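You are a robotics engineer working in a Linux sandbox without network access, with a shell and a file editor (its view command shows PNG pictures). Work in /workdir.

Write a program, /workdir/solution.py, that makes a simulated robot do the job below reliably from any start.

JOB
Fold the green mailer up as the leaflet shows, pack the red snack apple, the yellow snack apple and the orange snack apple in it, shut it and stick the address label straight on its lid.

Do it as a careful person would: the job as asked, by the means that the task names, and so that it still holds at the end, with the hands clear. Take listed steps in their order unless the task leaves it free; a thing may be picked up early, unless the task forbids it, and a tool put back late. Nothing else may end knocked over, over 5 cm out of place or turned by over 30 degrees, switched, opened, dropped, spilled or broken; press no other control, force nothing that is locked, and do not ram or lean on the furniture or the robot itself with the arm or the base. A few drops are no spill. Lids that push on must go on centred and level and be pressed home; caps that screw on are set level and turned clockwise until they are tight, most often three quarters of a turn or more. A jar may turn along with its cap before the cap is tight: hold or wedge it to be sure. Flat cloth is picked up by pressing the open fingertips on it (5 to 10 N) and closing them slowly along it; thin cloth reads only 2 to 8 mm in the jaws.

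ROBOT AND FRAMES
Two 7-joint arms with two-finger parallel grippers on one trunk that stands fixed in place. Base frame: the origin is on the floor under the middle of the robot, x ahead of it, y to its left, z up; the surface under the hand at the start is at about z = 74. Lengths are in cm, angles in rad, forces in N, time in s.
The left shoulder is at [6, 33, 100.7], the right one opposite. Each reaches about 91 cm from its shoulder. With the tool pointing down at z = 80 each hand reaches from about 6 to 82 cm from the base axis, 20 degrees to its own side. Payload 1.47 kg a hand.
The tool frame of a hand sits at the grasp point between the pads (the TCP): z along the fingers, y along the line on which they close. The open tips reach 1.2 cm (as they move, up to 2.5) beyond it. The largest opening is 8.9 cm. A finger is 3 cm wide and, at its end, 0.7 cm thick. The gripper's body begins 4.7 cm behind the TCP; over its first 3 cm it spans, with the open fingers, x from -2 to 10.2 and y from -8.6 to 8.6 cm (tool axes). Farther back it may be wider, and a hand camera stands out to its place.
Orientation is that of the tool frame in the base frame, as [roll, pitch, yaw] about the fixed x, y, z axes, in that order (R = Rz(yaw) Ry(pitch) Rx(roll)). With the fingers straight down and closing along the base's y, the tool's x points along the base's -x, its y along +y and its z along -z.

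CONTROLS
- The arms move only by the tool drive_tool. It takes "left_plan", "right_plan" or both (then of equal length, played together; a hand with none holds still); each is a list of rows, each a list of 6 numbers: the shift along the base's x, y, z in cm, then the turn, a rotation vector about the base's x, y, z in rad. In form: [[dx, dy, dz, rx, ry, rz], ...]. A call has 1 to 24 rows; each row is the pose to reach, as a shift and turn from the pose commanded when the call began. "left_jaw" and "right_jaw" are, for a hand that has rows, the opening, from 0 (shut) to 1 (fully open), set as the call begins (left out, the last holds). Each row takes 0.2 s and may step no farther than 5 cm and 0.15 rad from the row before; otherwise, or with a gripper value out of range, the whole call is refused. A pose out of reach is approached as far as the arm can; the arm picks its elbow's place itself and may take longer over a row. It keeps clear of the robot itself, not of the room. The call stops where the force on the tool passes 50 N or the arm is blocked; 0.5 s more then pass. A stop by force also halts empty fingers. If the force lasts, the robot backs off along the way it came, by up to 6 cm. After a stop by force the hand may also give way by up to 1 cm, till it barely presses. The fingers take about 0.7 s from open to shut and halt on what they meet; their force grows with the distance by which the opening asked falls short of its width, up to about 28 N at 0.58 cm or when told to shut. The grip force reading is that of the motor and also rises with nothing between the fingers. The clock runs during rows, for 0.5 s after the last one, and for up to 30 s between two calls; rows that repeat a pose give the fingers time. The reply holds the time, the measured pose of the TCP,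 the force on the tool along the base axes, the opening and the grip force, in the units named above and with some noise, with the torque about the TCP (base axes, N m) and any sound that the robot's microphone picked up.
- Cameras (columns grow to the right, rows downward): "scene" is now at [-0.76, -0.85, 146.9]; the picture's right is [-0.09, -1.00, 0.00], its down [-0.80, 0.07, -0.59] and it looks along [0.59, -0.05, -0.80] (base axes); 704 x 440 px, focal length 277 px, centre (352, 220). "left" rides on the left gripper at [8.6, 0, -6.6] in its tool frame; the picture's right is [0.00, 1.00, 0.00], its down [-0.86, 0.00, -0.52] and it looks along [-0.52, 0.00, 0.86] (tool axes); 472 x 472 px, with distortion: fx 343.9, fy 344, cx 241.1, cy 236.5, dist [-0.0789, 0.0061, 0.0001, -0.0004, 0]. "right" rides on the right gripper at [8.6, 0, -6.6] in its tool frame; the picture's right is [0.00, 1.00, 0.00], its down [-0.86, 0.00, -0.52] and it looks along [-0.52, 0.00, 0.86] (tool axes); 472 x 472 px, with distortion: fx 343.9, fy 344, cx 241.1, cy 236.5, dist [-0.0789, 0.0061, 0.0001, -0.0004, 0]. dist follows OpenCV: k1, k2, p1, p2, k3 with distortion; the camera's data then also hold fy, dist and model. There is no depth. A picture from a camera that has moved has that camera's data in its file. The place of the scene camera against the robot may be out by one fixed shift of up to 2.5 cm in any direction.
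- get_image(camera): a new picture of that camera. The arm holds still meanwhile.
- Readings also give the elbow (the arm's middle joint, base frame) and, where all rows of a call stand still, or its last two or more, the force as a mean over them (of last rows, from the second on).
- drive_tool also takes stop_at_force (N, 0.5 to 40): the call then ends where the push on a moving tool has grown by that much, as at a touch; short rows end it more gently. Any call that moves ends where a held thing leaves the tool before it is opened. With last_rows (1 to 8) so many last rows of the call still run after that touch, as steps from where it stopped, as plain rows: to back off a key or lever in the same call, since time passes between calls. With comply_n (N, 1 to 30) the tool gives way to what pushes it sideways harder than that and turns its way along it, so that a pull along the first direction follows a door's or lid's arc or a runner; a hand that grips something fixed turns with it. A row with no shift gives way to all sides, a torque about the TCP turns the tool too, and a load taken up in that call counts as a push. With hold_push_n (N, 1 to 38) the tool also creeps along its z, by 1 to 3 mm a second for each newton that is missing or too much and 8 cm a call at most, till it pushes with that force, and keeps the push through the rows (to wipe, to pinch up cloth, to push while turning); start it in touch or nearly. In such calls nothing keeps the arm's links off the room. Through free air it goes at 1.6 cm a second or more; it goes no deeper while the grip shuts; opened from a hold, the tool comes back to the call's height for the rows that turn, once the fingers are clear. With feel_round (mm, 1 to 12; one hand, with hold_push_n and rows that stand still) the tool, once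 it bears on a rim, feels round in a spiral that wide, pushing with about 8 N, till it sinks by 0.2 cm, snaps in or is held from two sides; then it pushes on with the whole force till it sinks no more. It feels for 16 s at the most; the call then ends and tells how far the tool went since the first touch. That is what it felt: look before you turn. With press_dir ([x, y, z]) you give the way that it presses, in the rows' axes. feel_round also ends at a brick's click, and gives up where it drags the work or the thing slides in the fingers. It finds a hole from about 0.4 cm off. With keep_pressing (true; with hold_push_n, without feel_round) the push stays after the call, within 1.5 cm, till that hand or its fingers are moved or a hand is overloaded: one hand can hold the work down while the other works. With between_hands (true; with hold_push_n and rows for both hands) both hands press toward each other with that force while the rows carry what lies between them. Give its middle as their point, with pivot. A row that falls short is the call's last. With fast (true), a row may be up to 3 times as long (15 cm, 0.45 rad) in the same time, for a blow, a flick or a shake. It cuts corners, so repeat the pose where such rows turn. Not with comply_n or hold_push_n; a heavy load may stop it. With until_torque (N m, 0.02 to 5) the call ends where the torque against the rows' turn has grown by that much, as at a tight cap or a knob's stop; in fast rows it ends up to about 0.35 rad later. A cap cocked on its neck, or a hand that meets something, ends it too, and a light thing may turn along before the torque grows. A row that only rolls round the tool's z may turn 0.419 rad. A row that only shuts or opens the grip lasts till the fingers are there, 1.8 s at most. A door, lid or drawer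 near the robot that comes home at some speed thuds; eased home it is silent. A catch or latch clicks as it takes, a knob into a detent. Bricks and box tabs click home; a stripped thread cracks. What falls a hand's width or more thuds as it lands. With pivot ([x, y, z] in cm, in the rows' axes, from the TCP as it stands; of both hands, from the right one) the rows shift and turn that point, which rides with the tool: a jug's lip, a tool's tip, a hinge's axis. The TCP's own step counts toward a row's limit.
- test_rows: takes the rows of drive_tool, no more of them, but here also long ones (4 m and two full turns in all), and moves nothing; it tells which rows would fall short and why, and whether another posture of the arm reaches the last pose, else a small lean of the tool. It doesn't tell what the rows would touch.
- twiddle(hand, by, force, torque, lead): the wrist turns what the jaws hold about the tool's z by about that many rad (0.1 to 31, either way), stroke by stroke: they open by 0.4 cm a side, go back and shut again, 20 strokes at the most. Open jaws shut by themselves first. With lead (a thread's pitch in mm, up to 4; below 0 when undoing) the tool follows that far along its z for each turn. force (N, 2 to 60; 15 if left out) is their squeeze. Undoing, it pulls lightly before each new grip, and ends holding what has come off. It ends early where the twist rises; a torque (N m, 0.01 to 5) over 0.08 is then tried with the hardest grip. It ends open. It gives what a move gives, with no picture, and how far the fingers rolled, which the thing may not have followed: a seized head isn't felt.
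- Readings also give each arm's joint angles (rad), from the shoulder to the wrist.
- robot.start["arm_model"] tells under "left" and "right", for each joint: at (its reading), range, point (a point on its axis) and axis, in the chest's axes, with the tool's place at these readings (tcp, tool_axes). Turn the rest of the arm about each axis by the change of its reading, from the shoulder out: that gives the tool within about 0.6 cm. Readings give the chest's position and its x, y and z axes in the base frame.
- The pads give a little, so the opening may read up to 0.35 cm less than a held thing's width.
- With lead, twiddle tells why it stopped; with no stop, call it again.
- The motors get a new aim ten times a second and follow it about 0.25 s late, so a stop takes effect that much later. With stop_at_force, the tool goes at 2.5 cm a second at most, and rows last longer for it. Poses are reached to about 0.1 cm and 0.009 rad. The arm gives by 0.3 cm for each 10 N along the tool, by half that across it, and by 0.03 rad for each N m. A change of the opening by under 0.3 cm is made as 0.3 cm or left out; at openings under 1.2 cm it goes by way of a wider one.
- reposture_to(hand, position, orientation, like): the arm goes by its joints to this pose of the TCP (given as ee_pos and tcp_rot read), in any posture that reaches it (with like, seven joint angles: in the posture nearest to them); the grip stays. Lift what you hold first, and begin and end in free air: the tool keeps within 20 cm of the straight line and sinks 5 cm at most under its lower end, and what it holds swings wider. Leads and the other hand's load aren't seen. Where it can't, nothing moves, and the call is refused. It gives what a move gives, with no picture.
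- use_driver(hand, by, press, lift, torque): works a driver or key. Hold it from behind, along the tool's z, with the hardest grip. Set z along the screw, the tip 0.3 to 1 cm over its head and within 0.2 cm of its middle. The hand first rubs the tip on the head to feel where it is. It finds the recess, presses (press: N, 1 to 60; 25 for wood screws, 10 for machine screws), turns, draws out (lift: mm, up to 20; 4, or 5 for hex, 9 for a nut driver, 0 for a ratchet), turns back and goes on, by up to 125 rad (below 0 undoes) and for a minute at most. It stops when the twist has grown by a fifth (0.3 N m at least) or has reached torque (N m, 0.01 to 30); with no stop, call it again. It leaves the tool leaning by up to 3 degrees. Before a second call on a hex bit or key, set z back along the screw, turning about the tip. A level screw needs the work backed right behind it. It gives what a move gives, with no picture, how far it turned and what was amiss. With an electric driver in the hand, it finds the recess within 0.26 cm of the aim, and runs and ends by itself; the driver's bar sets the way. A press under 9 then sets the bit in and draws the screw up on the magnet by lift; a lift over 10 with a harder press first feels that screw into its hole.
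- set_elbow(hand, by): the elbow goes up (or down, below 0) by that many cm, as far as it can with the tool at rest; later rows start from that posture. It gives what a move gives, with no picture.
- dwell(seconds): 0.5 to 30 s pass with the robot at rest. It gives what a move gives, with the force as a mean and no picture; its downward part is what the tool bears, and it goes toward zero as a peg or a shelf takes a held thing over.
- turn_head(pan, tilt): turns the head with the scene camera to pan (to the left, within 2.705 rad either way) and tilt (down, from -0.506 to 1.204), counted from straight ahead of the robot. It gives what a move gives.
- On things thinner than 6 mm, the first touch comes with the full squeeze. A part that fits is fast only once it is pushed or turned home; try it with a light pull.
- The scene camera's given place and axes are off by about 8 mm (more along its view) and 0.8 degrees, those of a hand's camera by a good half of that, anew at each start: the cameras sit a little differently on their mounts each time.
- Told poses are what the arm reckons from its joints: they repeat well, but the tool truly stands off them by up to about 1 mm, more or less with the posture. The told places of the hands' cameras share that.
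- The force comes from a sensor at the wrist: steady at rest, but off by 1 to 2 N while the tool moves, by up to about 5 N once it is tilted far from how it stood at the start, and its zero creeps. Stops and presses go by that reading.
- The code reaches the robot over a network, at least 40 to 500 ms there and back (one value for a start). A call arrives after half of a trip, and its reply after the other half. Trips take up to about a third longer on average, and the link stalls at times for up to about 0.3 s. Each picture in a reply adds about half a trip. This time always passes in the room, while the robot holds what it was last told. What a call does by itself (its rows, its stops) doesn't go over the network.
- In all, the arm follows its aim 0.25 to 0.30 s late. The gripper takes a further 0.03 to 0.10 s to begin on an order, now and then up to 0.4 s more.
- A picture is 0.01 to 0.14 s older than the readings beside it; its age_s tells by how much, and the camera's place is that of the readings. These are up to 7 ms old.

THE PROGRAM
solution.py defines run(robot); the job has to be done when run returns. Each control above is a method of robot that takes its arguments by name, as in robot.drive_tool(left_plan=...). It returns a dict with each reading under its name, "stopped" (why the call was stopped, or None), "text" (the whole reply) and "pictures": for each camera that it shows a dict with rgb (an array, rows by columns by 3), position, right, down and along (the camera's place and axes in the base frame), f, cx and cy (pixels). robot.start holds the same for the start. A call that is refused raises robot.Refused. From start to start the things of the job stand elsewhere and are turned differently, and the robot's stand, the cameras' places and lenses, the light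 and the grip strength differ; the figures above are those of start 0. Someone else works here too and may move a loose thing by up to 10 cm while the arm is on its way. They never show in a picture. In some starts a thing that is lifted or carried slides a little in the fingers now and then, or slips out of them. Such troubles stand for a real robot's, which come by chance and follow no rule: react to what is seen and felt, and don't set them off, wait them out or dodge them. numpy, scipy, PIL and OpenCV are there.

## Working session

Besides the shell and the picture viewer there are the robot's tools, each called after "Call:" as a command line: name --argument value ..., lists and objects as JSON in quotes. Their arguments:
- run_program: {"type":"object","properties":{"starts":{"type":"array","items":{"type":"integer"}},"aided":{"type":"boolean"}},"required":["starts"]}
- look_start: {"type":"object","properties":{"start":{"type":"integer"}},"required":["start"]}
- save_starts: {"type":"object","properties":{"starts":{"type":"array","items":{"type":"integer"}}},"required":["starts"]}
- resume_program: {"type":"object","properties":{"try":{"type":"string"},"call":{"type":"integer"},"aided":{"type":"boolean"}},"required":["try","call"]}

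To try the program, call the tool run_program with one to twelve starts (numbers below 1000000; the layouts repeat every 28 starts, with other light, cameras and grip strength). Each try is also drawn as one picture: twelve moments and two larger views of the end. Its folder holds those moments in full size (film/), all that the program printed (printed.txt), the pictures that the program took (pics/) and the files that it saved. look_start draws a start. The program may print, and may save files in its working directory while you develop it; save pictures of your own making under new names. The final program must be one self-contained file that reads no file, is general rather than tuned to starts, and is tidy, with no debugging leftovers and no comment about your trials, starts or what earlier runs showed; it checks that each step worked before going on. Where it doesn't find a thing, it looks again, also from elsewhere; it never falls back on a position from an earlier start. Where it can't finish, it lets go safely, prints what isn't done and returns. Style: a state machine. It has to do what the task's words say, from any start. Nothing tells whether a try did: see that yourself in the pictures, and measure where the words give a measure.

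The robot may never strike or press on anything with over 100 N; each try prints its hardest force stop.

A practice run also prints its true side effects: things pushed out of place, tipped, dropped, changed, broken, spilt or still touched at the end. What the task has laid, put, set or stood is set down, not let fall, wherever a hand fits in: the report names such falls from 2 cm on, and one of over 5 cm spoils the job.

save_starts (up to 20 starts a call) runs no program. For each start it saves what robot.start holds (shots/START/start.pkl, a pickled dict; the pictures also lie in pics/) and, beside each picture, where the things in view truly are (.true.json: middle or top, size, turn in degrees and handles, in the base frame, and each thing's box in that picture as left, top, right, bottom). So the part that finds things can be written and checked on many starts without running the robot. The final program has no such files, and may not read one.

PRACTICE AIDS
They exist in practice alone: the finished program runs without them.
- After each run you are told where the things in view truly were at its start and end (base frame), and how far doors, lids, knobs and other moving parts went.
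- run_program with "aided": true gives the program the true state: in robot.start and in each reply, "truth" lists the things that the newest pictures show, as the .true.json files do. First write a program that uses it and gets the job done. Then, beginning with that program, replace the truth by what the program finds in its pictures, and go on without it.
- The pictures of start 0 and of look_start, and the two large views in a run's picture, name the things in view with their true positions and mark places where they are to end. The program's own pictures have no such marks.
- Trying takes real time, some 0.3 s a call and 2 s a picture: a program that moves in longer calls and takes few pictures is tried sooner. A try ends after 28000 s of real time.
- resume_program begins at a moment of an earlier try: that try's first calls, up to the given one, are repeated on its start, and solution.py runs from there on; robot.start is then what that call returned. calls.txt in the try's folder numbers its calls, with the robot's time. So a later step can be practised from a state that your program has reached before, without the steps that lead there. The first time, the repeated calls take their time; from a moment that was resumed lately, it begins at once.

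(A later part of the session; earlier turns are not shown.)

Call:
run_program --starts '[7,18,26,12]'

```text
start 7: the program ran to its end; ended at 43 s after 17 calls; force stops 0; side effects: none; picture: runs/045_start7/film.png
truly, at the start (base frame, cm): green mailer middle [48.4, 3.6, 74.1], turned -105.0 degrees; snack apple middle [48.2, -34.5, 76.5], turned -3.0 degrees; green mailer inside top [48.8, 3.5, 74.3], turned -105.0 degrees; snack apple middle [62.7, -37.9, 76.6], turned -105.0 degrees; snack apple middle [61.9, -20.2, 76.6], turned -143.0 degrees; address label middle [60.8, 35.2, 81.5], turned -94.0 degrees; green mailer front wall middle [39.4, 6.0, 74.1], turned to 0.0 degrees (shut 90.0, open 0.0); green mailer left front ear middle [42.8, 18.2, 74.1], turned to -0.0 degrees (shut 90.0, open 0.0); green mailer left outer wall middle [52.0, 16.9, 74.1], turned to -0.0 degrees (shut 90.0, open 0.0); green mailer back wall middle [57.4, 1.1, 74.1], turned to -0.0 degrees (shut 90.0, open 0.0); green mailer left wall top middle [53.0, 20.5, 74.1], turned to 0.0 degrees (shut 90.0, open 0.0); green mailer left back ear middle [60.6, 13.3, 74.1], turned to 0.0 degrees (shut 90.0, open 0.0); green mailer right inner wall middle [42.8, -17.0, 74.1], turned to 0.0 degrees (shut 90.0, open 0.0); green mailer right front ear middle [36.2, -6.2, 74.1], turned to -0.0 degrees (shut 90.0, open 0.0); green mailer left inner wall middle [54.0, 24.1, 74.1], turned to 0.0 degrees (shut 90.0, open 0.0); green mailer right outer wall middle [44.8, -9.7, 74.1], turned to -0.0 degrees (shut 90.0, open 0.0)
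truly, at the end (base frame, cm): green mailer middle [48.4, 3.6, 74.1], turned -105.0 degrees; snack apple middle [48.2, -34.5, 76.5], turned -3.0 degrees; green mailer inside top [48.8, 3.5, 74.3], turned -105.0 degrees; snack apple middle [62.7, -37.9, 76.6], turned -105.0 degrees; snack apple middle [61.9, -20.2, 76.6], turned -143.0 degrees; address label middle [60.8, 35.2, 81.5], turned -94.0 degrees; green mailer left front ear middle [42.8, 18.2, 74.1], turned to -0.0 degrees (shut 90.0, open 0.0); green mailer right inner wall middle [42.8, -17.0, 74.1], turned to 0.0 degrees (shut 90.0, open 0.0)
truly, parts that move: green mailer front wall turns from 90 (shut) to 0 (open) degrees: 0 at the start, 0 to 0 on the way, 0 at the end; green mailer left front ear turns from 90 (shut) to 0 (open) degrees: -0 at the start, -0 to -0 on the way, -0 at the end; green mailer left outer wall turns from 90 (shut) to 0 (open) degrees: -0 at the start, -0 to -0 on the way, -0 at the end; green mailer back wall turns from 90 (shut) to 0 (open) degrees: -0 at the start, -0 to -0 on the way, -0 at the end; green mailer left wall top turns from 90 (shut) to 0 (open) degrees: 0 at the start, 0 to 0 on the way, 0 at the end; green mailer left back ear turns from 90 (shut) to 0 (open) degrees: 0 at the start, 0 to 0 on the way, 0 at the end; green mailer right inner wall turns from 90 (shut) to 0 (open) degrees: 0 at the start, 0 to 0 on the way, 0 at the end; green mailer right front ear turns from 90 (shut) to 0 (open) degrees: -0 at the start, -0 to -0 on the way, -0 at the end
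{'x': np.float64(49.0), 'y': np.float64(4.0), 'yaw': -104} {'x': np.float64(61.088685848191574), 'y': np.float64(35.8010541760459), 'yaw': np.float64(-93.61116162431632)} [array([ 49.04, -32.92]), array([ 63.21, -36.21]), array([ 62.32, -18.7 ])]

start 18: the program crashed; ended at 9 s after 3 calls; force stops 0; side effects: none; picture: runs/045_start18/film.png
truly, at the start (base frame, cm): green mailer middle [70.0, -12.4, 74.1], turned 82.0 degrees; snack apple middle [37.6, -45.4, 76.5], turned 63.0 degrees; green mailer inside top [69.6, -12.4, 74.3], turned 82.0 degrees; snack apple middle [54.7, -51.9, 76.6], turned -42.0 degrees; snack apple middle [52.5, -40.3, 76.6], turned 176.0 degrees; address label middle [41.8, 11.5, 81.5], turned -102.0 degrees; label feeder middle [45.0, 10.8, 77.7], turned -102.0 degrees; green mailer right lid wing middle [53.3, 1.9, 74.1], turned to 0.0 degrees (shut 90.0, open 0.0); green mailer tuck flap middle [42.9, -8.5, 74.1], turned to -0.0 degrees (shut 90.0, open 0.0); green mailer lid middle [51.7, -9.8, 74.1], turned to -0.0 degrees (shut 90.0, open 0.0); green mailer right back ear middle [62.7, 1.4, 74.1], turned to 0.0 degrees (shut 90.0, open 0.0); green mailer back wall middle [60.8, -11.1, 74.1], turned to -0.0 degrees (shut 90.0, open 0.0); green mailer left lid wing middle [50.0, -21.5, 74.1], turned to 0.0 degrees (shut 90.0, open 0.0); green mailer right outer wall middle [72.0, 1.2, 74.1], turned to -0.0 degrees (shut 90.0, open 0.0); green mailer left back ear middle [59.1, -23.6, 74.1], turned to 0.0 degrees (shut 90.0, open 0.0); green mailer right wall top middle [72.5, 5.0, 74.1], turned to 0.0 degrees (shut 90.0, open 0.0)
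truly, at the end (base frame, cm): green mailer middle [70.0, -12.4, 74.1], turned 82.0 degrees; snack apple middle [37.6, -45.4, 76.5], turned 63.0 degrees; green mailer inside top [69.6, -12.4, 74.3], turned 82.0 degrees; snack apple middle [54.7, -51.9, 76.6], turned -42.0 degrees; snack apple middle [52.5, -40.3, 76.6], turned 176.0 degrees; address label middle [41.8, 11.5, 81.5], turned -102.0 degrees; green mailer left lid wing middle [50.0, -21.5, 74.1], turned to 0.0 degrees (shut 90.0, open 0.0)
truly, parts that move: green mailer right lid wing turns from 90 (shut) to 0 (open) degrees: 0 at the start, 0 to 0 on the way, 0 at the end; green mailer tuck flap turns from 90 (shut) to 0 (open) degrees: -0 at the start, -0 to -0 on the way, -0 at the end; green mailer lid turns from 90 (shut) to 0 (open) degrees: -0 at the start, -0 to -0 on the way, -0 at the end; green mailer right back ear turns from 90 (shut) to 0 (open) degrees: 0 at the start, 0 to 0 on the way, 0 at the end; green mailer back wall turns from 90 (shut) to 0 (open) degrees: -0 at the start, -0 to -0 on the way, -0 at the end; green mailer left lid wing turns from 90 (shut) to 0 (open) degrees: 0 at the start, 0 to 0 on the way, 0 at the end; green mailer right outer wall turns from 90 (shut) to 0 (open) degrees: -0 at the start, -0 to -0 on the way, -0 at the end; green mailer left back ear turns from 90 (shut) to 0 (open) degrees: 0 at the start, 0 to 0 on the way, 0 at the end
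{'x': np.float64(71.0), 'y': np.float64(-14.0), 'yaw': 80} {'x': np.float64(42.40124134850947), 'y': np.float64(10.071750902167228), 'yaw': np.float64(-102.5268094223132)} [array([ 39.1 , -46.52]), array([ 53.74, -41.27]), array([ 56.1 , -53.09])]
Traceback (most recent call last):
  File "solution.py", line 586, in run
    a.travel(Pose(mid + h * UP + 9 * c - 4 * a.side * Y, axes(-UP, c)), gap=OPEN); views.append(view(a.name))
    ~~~~~~~~^^^^^^^^^^^^^^^^^^^^^^^^^^^^^^^^^^^^^^^^^^^^^^^^^^^^^^^^^^^^^^^^^^^^^
  File "solution.py", line 226, in travel
    return self.bot.play({self: self.route(goal, *via)}, {self: gap})
                                ~~~~~~~~~~^^^^^^^^^^^^
  File "solution.py", line 204, in route
    raise Trouble(f'the {self.name} arm cannot reach {goal.p.round()}')
<run_path>.Trouble: the left arm cannot reach [ 57. -13. 101.]

start 26: the program ran to its end; ended at 35 s after 16 calls; force stops 0; side effects: none; picture: runs/045_start26/film.png
truly, at the start (base frame, cm): green mailer middle [47.5, -12.9, 74.1], turned -80.0 degrees; snack apple middle [43.6, -35.5, 76.5], turned -87.0 degrees; green mailer inside top [47.9, -12.8, 74.3], turned -80.0 degrees; snack apple middle [54.1, -42.8, 76.6], turned 97.0 degrees; snack apple middle [71.3, -25.4, 76.7], turned -132.0 degrees; address label middle [66.7, 29.9, 81.5], turned -107.0 degrees; green mailer left inner wall middle [43.7, 8.1, 74.1], turned to 0.0 degrees (shut 90.0, open 0.0); green mailer left wall top middle [44.4, 4.4, 74.1], turned to 0.0 degrees (shut 90.0, open 0.0); green mailer right front ear middle [40.6, -26.9, 74.1], turned to -0.0 degrees (shut 90.0, open 0.0); green mailer left outer wall middle [45.0, 0.7, 74.1], turned to -0.0 degrees (shut 90.0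, open 0.0); green mailer left front ear middle [36.2, -2.1, 74.1], turned to -0.0 degrees (shut 90.0, open 0.0); green mailer right wall top middle [50.6, -30.2, 74.1], turned to 0.0 degrees (shut 90.0, open 0.0); green mailer right outer wall middle [49.9, -26.5, 74.1], turned to -0.0 degrees (shut 90.0, open 0.0); green mailer right inner wall middle [51.2, -33.9, 74.1], turned to 0.0 degrees (shut 90.0, open 0.0); green mailer left back ear middle [54.3, 1.2, 74.1], turned to 0.0 degrees (shut 90.0, open 0.0); green mailer front wall middle [38.3, -14.5, 74.1], turned to -0.0 degrees (shut 90.0, open 0.0)
truly, at the end (base frame, cm): green mailer middle [47.5, -12.9, 74.1], turned -80.0 degrees; snack apple middle [43.6, -35.5, 76.5], turned -87.0 degrees; green mailer inside top [47.9, -12.8, 74.3], turned -80.0 degrees; snack apple middle [54.1, -42.8, 76.6], turned 97.0 degrees; snack apple middle [71.3, -25.4, 76.7], turned -132.0 degrees; address label middle [66.7, 29.9, 81.5], turned -107.0 degrees; green mailer right front ear middle [40.6, -26.9, 74.1], turned to -0.0 degrees (shut 90.0, open 0.0); green mailer right inner wall middle [51.2, -33.9, 74.1], turned to 0.0 degrees (shut 90.0, open 0.0); green mailer right wall top middle [50.6, -30.2, 74.1], turned to 0.0 degrees (shut 90.0, open 0.0); green mailer right outer wall middle [49.9, -26.5, 74.1], turned to -0.0 degrees (shut 90.0, open 0.0); green mailer front wall middle [38.3, -14.5, 74.1], turned to -0.0 degrees (shut 90.0, open 0.0)
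truly, parts that move: green mailer left inner wall turns from 90 (shut) to 0 (open) degrees: 0 at the start, 0 to 0 on the way, 0 at the end; green mailer left wall top turns from 90 (shut) to 0 (open) degrees: 0 at the start, 0 to 0 on the way, 0 at the end; green mailer right front ear turns from 90 (shut) to 0 (open) degrees: -0 at the start, -0 to -0 on the way, -0 at the end; green mailer left outer wall turns from 90 (shut) to 0 (open) degrees: -0 at the start, -0 to -0 on the way, -0 at the end; green mailer left front ear turns from 90 (shut) to 0 (open) degrees: -0 at the start, -0 to -0 on the way, -0 at the end; green mailer right wall top turns from 90 (shut) to 0 (open) degrees: 0 at the start, 0 to 0 on the way, 0 at the end; green mailer right outer wall turns from 90 (shut) to 0 (open) degrees: -0 at the start, -0 to -0 on the way, -0 at the end; green mailer right inner wall turns from 90 (shut) to 0 (open) degrees: 0 at the start, 0 to 0 on the way, 0 at the end
{'x': np.float64(47.0), 'y': np.float64(-10.0), 'yaw': -80} {'x': np.float64(66.38067663197931), 'y': np.float64(33.23395923556311), 'yaw': np.float64(-105.30964102014076)} [array([ 44.59, -32.12]), array([ 55.01, -39.09]), array([ 71.79, -21.6 ])]

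start 12: the program crashed; ended at 12 s after 5 calls; force stops 0; side effects: none; picture: runs/045_start12/film.png
truly, at the start (base frame, cm): green mailer middle [56.6, -8.4, 74.1], turned -105.0 degrees; snack apple middle [46.3, -42.3, 76.5], turned 24.0 degrees; green mailer inside top [57.0, -8.5, 74.3], turned -105.0 degrees; snack apple middle [63.0, -45.3, 76.6], turned 156.0 degrees; snack apple middle [37.6, -35.2, 76.6], turned -30.0 degrees; address label middle [65.0, 24.4, 81.5], turned -65.0 degrees; green mailer left front ear middle [50.9, 6.2, 74.1], turned to -0.0 degrees (shut 90.0, open 0.0); green mailer front wall middle [47.6, -6.0, 74.1], turned to 0.0 degrees (shut 90.0, open 0.0); green mailer left outer wall middle [60.1, 5.0, 74.1], turned to -0.0 degrees (shut 90.0, open 0.0); green mailer left wall top middle [61.1, 8.7, 74.1], turned to 0.0 degrees (shut 90.0, open 0.0); green mailer left inner wall middle [62.0, 12.3, 74.1], turned to 0.0 degrees (shut 90.0, open 0.0); green mailer right inner wall middle [51.1, -29.0, 74.1], turned to 0.0 degrees (shut 90.0, open 0.0); green mailer right wall top middle [52.1, -25.4, 74.1], turned to 0.0 degrees (shut 90.0, open 0.0); green mailer left back ear middle [68.7, 1.5, 74.1], turned to 0.0 degrees (shut 90.0, open 0.0); green mailer right outer wall middle [53.1, -21.7, 74.1], turned to -0.0 degrees (shut 90.0, open 0.0); label feeder middle [68.0, 25.8, 77.7], turned -65.0 degrees
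truly, at the end (base frame, cm): green mailer middle [56.6, -8.4, 74.1], turned -105.0 degrees; snack apple middle [46.3, -42.3, 76.5], turned 24.0 degrees; green mailer inside top [57.0, -8.5, 74.3], turned -105.0 degrees; snack apple middle [63.0, -45.3, 76.6], turned 156.0 degrees; snack apple middle [37.6, -35.2, 76.6], turned -30.0 degrees; address label middle [65.0, 24.4, 81.5], turned -65.0 degrees; green mailer front wall middle [47.6, -6.0, 74.1], turned to 0.0 degrees (shut 90.0, open 0.0); green mailer back wall middle [65.6, -10.7, 74.1], turned to -0.0 degrees (shut 90.0, open 0.0); green mailer right outer wall middle [53.1, -21.7, 74.1], turned to -0.0 degrees (shut 90.0, open 0.0); green mailer left outer wall middle [60.1, 5.0, 74.1], turned to -0.0 degrees (shut 90.0, open 0.0); green mailer right front ear middle [44.4, -18.2, 74.1], turned to -0.0 degrees (shut 90.0, open 0.0); green mailer left front ear middle [50.9, 6.2, 74.1], turned to -0.0 degrees (shut 90.0, open 0.0); green mailer right back ear middle [62.3, -22.9, 74.1], turned to 0.0 degrees (shut 90.0, open 0.0); green mailer left back ear middle [68.7, 1.5, 74.1], turned to 0.0 degrees (shut 90.0, open 0.0); green mailer right wall top middle [52.1, -25.4, 74.1], turned to 0.0 degrees (shut 90.0, open 0.0); green mailer left wall top middle [61.1, 8.7, 74.1], turned to 0.0 degrees (shut 90.0, open 0.0)
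truly, parts that move: green mailer left front ear turns from 90 (shut) to 0 (open) degrees: -0 at the start, -0 to -0 on the way, -0 at the end; green mailer front wall turns from 90 (shut) to 0 (open) degrees: 0 at the start, 0 to 0 on the way, 0 at the end; green mailer left outer wall turns from 90 (shut) to 0 (open) degrees: -0 at the start, -0 to -0 on the way, -0 at the end; green mailer left wall top turns from 90 (shut) to 0 (open) degrees: 0 at the start, 0 to 0 on the way, 0 at the end; green mailer left inner wall turns from 90 (shut) to 0 (open) degrees: 0 at the start, 0 to 0 on the way, 0 at the end; green mailer right inner wall turns from 90 (shut) to 0 (open) degrees: 0 at the start, 0 to 0 on the way, 0 at the end; green mailer right wall top turns from 90 (shut) to 0 (open) degrees: 0 at the start, 0 to 0 on the way, 0 at the end; green mailer left back ear turns from 90 (shut) to 0 (open) degrees: 0 at the start, 0 to 0 on the way, 0 at the end
{'x': np.float64(58.0), 'y': np.float64(-7.0), 'yaw': -104} {'x': np.float64(66.43194971745596), 'y': np.float64(27.072633103349975), 'yaw': np.float64(-63.3794459888395)} [array([ 38.03, -33.96]), array([ 46.86, -41.03]), array([ 63.84, -44.08])]
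Traceback (most recent call last):
  File "solution.py", line 586, in run
    a.travel(Pose(mid + h * UP + 9 * c - 4 * a.side * Y, axes(-UP, c)), gap=OPEN); views.append(view(a.name))
    ~~~~~~~~^^^^^^^^^^^^^^^^^^^^^^^^^^^^^^^^^^^^^^^^^^^^^^^^^^^^^^^^^^^^^^^^^^^^^
  File "solution.py", line 226, in travel
    return self.bot.play({self: self.route(goal, *via)}, {self: gap})
                                ~~~~~~~~~~^^^^^^^^^^^^
  File "solution.py", line 204, in route
    raise Trouble(f'the {self.name} arm cannot reach {goal.p.round()}')
<run_path>.Trouble: the left arm cannot reach [ 71. -10.  94.]
```

```bash
cd /workdir && ls && wc -l src/* dev/*.py
```

```text
__pycache__
dev
pics
runs
shots
solution.py
src
start0
   265 src/a_core.py
   278 src/b_sight.py
    96 dev/col.py
    29 dev/dbg.py
    20 dev/e1.py
    35 dev/e10.py
    34 dev/e11.py
    33 dev/e12.py
    28 dev/e2.py
    24 dev/e3.py
    32 dev/e4.py
    41 dev/e5.py
    33 dev/e6.py
    41 dev/e7.py
    29 dev/e8.py
    12 dev/e9.py
    18 dev/feas.py
    18 dev/geo.py
    26 dev/lab.py
   117 dev/lib.py
   133 dev/lib2.py
    48 dev/mock.py
     1 dev/model.py
    13 dev/mont.py
    61 dev/ops.py
    48 dev/ops2.py
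   168 dev/ops3.py
    81 dev/ops4.py
    84 dev/ops5.py
    14 dev/r.py
    20 dev/r1.py
    31 dev/see.py
    15 dev/summ.py
     9 dev/t1.py
     8 dev/t2.py
    23 dev/t3.py
    19 dev/t4.py
    23 dev/top.py
    15 dev/vis.py
  2023 total
```

```bash
cd /workdir && cat src/a_core.py
```

```text
import math

import cv2
import numpy as np
from scipy.optimize import least_squares
from scipy.spatial.transform import Rotation

X, Y, UP = np.eye(3)
OPEN = 8.89
TABLE = 74.0


class Trouble(Exception):
    """A step did not go as planned."""


# ---------------------------------------------------------------- geometry

def vec(*values):
    return np.array(values, float)


def sin(degrees):
    return math.sin(math.radians(degrees))


def cos(degrees):
    return math.cos(math.radians(degrees))


def norm(v):
    return float(np.linalg.norm(v))


def unit(v):
    return np.asarray(v, float) / norm(v)


def spin(rotvec):
    return Rotation.from_rotvec(rotvec).as_matrix()


def rot(axis, degrees):
    return spin(unit(axis) * math.radians(degrees))


def turn_between(first, second):
    return Rotation.from_matrix(second @ first.T).as_rotvec()


def axes(fingers, camera):
    """Tool axes from the direction of the fingers and the side that the camera is on."""
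    z = unit(fingers)
    x = unit(np.asarray(camera, float) - z * (z @ camera))
    return np.column_stack([x, np.cross(z, x), z])


def tip_reach(gap):
    """How far the fingertips stand out beyond the TCP at an opening."""
    return math.sqrt(5.5 ** 2 - (gap / 2 - 0.9) ** 2) - 2.99


class Pose:
    """Place and axes of a tool in the base frame."""

    def __init__(self, p, R):
        self.p, self.R = np.asarray(p, float), R

    def __add__(self, shift):
        return Pose(self.p + shift, self.R)

    def back(self, distance):
        return self + -distance * self.R[:, 2]

    def turned(self, centre, R):
        return Pose(centre + R @ (self.p - centre), R @ self.R)

    def steps_to(self, goal, step, turn):
        rotvec = turn_between(self.R, goal.R)
        n = max(1, math.ceil(max(norm(goal.p - self.p) / step, norm(rotvec) / turn) - 1e-6))
        return [Pose(self.p + (goal.p - self.p) * i / n, spin(rotvec * i / n) @ self.R)
                for i in range(1, n + 1)]


class Frame:
    """A level frame; mirrored (side -1), it lets one set of moves serve both sides."""

    def __init__(self, x, y, yaw, side=1, z=TABLE):
        self.x, self.y, self.yaw = x, y, yaw
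        self.origin = vec(x, y, z)
        self.R = rot(UP, yaw) * vec(side, 1, 1)

    def side(self, side):
        return Frame(self.x, self.y, self.yaw, side)

    def point(self, *local):
        return self.origin + self.R @ vec(*local)

    def along(self, *local):
        return self.R @ vec(*local)

    def local(self, point):
        return (np.asarray(point) - self.origin) @ self.R

    def tip(self, point, fingers, camera, gap=0.0, pad=None):
        """The pose with the fingertips, or the tip on the side named by pad, at a point."""
        R = axes(self.along(*fingers), self.along(*camera))
        p = self.point(*point) - R[:, 2] * tip_reach(gap)
        if pad is not None:
            p -= R[:, 1] * np.sign(R[:, 1] @ self.along(*pad)) * gap / 2
        return Pose(p, R)


# ---------------------------------------------------------------- the arms

class Kinematics:
    """Forward and inverse kinematics of one arm."""

    def __init__(self, model, chest):
        self.at = np.array(model['at'])
        self.limits = np.array(model['range'])
        self.points = np.array(model['point']) + chest
        self.axes = np.array([unit(a) for a in model['axis']])
        self.tool = Pose(np.array(model['tcp']) + chest, np.array(model['tool_axes']).T)

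    def chain(self, q):
        R, shift, points, joint_axes = np.eye(3), np.zeros(3), [], []
        for point, axis, turn in zip(self.points, self.axes, spin(self.axes * (q - self.at)[:, None])):
            points.append(R @ point + shift)
            joint_axes.append(R @ axis)
            shift = shift + R @ (point - turn @ point)
            R = R @ turn
        return Pose(R @ self.tool.p + shift, R @ self.tool.R), np.array(points), np.array(joint_axes)

    def refine(self, goal, q, rounds):
        """Damped steps toward the goal that also bring the elbow upright."""
        for left in range(rounds, -1, -1):
            now, points, joint_axes = self.chain(q)
            error = np.r_[(goal.p - now.p) / 30, turn_between(now.R, goal.R)]
            if left == 0:
                return q, norm(error)
            J = np.r_[np.cross(joint_axes, now.p - points).T / 30, joint_axes.T]
            inverse = J.T @ np.linalg.inv(J @ J.T + 1e-3 * np.eye(6))
            upright = -0.4 * q[2] * np.eye(7)[2] * (left > 3)
            dq = inverse @ error + upright - inverse @ (J @ upright)
            q = q + dq / max(1, np.abs(dq).max() / 0.4)
            q[:6] = np.clip(q[:6], self.limits[:6, 0] + 0.03, self.limits[:6, 1] - 0.03)

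    def posture(self, goal):
        """Joint angles at the goal with the elbow up and the wrist bent down, or None."""
        reach = goal.p - self.points[0]
        heading = math.atan2(reach[1], reach[0]) * self.axes[0][2]
        for roll in (0.0, 1.2, -1.2):
            q = vec(heading, 0.2, 0, 1.5, roll, 1.1, 0)
            twist = self.chain(q)[0].R.T @ goal.R
            q[6] = -math.atan2(twist[1, 0] - twist[0, 1], twist[0, 0] + twist[1, 1]) * np.sign(
                -self.axes[6] @ self.tool.R[:, 2])
            q, error = self.refine(goal, q, 22)
            if error < 5e-3 and q[5] > 0:
                q[6] = (q[6] + math.pi) % (2 * math.pi) - math.pi
                return q
        return None


class Arm:
    """One arm: its readings, and the rows that take it somewhere."""

    def __init__(self, bot, name, model, chest):
        self.bot, self.name = bot, name
        self.side = 1 if name == 'right' else -1
        self.kinematics = Kinematics(model, chest)
        self.aim = self.pose

    def reading(self, key):
        return np.array(self.bot.reply[f'{self.name}_{key}'], float)

    @property
    def pose(self):
        return Pose(self.reading('ee_pos'), Rotation.from_euler('xyz', self.reading('tcp_rot')).as_matrix())

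    @property
    def force(self):
        return self.reading('wrist_force')

    @property
    def gap(self):
        return float(self.reading('finger_gap'))

    @property
    def tip(self):
        return self.pose.back(-tip_reach(self.gap)).p

    def line(self, *way, step=3.0, turn=0.14):
        """Rows straight through the given poses."""
        rows = [self.aim]
        for pose in way:
            rows += rows[-1].steps_to(pose, step, turn)
        return rows[1:]

    def route(self, goal, *via):
        """Rows through free air: the TCP passes the via points while the joints turn evenly."""
        first, last = self.reading('joint angles'), self.kinematics.posture(goal)
        if last is None:
            raise Trouble(f'the {self.name} arm cannot reach {goal.p.round()}')
        last[6] = np.clip(last[6], -3.0, 3.0)
        points = np.array([self.aim.p, *via, goal.p])
        run = np.r_[0, np.cumsum(np.linalg.norm(np.diff(points, axis=0), axis=1))]
        shares = np.linspace(0, 1, 61)
        turns = [self.kinematics.chain(first + s * (last - first))[0].R for s in shares]
        off_first, off_last = turn_between(turns[0], self.aim.R), turn_between(turns[-1], goal.R)
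        dense = [Pose([np.interp(s * run[-1], run, points[:, i]) for i in range(3)],
                      spin((1 - s) * off_first + s * off_last) @ R) for s, R in zip(shares, turns)]
        cost = np.r_[0, np.cumsum([max(norm(b.p - a.p) / 4.8, norm(turn_between(a.R, b.R)) / 0.146) + 1e-9
                                   for a, b in zip(dense, dense[1:])])]
        rows = []
        for place in np.interp(np.linspace(0, cost[-1], math.ceil(cost[-1]) + 1)[1:], cost, np.arange(61)):
            i = min(int(place), 59)
            a, b, share = dense[i], dense[i + 1], place - i
            rows.append(Pose(a.p + share * (b.p - a.p), spin(share * turn_between(a.R, b.R)) @ a.R))
        return rows

    def move(self, *way, gap=None, step=3.0, turn=0.14, **options):
        return self.bot.play({self: self.line(*way, step=step, turn=turn)}, {self: gap}, **options)

    def travel(self, goal, *via, gap=None):
        return self.bot.play({self: self.route(goal, *via)}, {self: gap})

    def grip(self, gap):
        return self.bot.play({self: [self.aim]}, {self: gap})


class Bot:
    """Both arms, played together."""

    def __init__(self, robot):
        self.robot, self.reply = robot, robot.start
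        chest = np.array(robot.start['chest position'])
        self.left, self.right = self.arms = [
            Arm(self, name, robot.start['arm_model'][name], chest) for name in ('left', 'right')]

    def other(self, arm):
        return self.left if arm is self.right else self.right

    def play(self, plans, gaps=None, **options):
        """Runs the rows. Tells whether a touch that was asked for ended them; any other stop is trouble."""
        count = max(map(len, plans.values()))
        for start in range(0, count, 24):
            call = dict(options)
            rows = {arm: (plan + plan[-1:] * count)[start:min(count, start + 24)] for arm, plan in plans.items()}
            for arm, poses in rows.items():
                call[f'{arm.name}_plan'] = [np.r_[pose.p - arm.aim.p, turn_between(arm.aim.R, pose.R)].tolist()
                                            for pose in poses]
                if gaps and gaps.get(arm) is not None and start == 0:
                    call[f'{arm.name}_jaw'] = min(1.0, gaps[arm] / OPEN)
            self.reply = self.robot.drive_tool(**call)
            stopped = self.reply['stopped']
            short = [arm.name for arm, poses in rows.items() if norm(arm.pose.p - poses[-1].p) > 2.0
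                     or norm(turn_between(arm.pose.R, poses[-1].R)) > 0.1]
            for arm, poses in rows.items():
                arm.aim = arm.pose if stopped or short else poses[-1]
            if stopped and 'stop_at_force' in options:
                return True
            if stopped or short:
                raise Trouble(stopped or f'the {short[0]} arm fell short')
        return False
```

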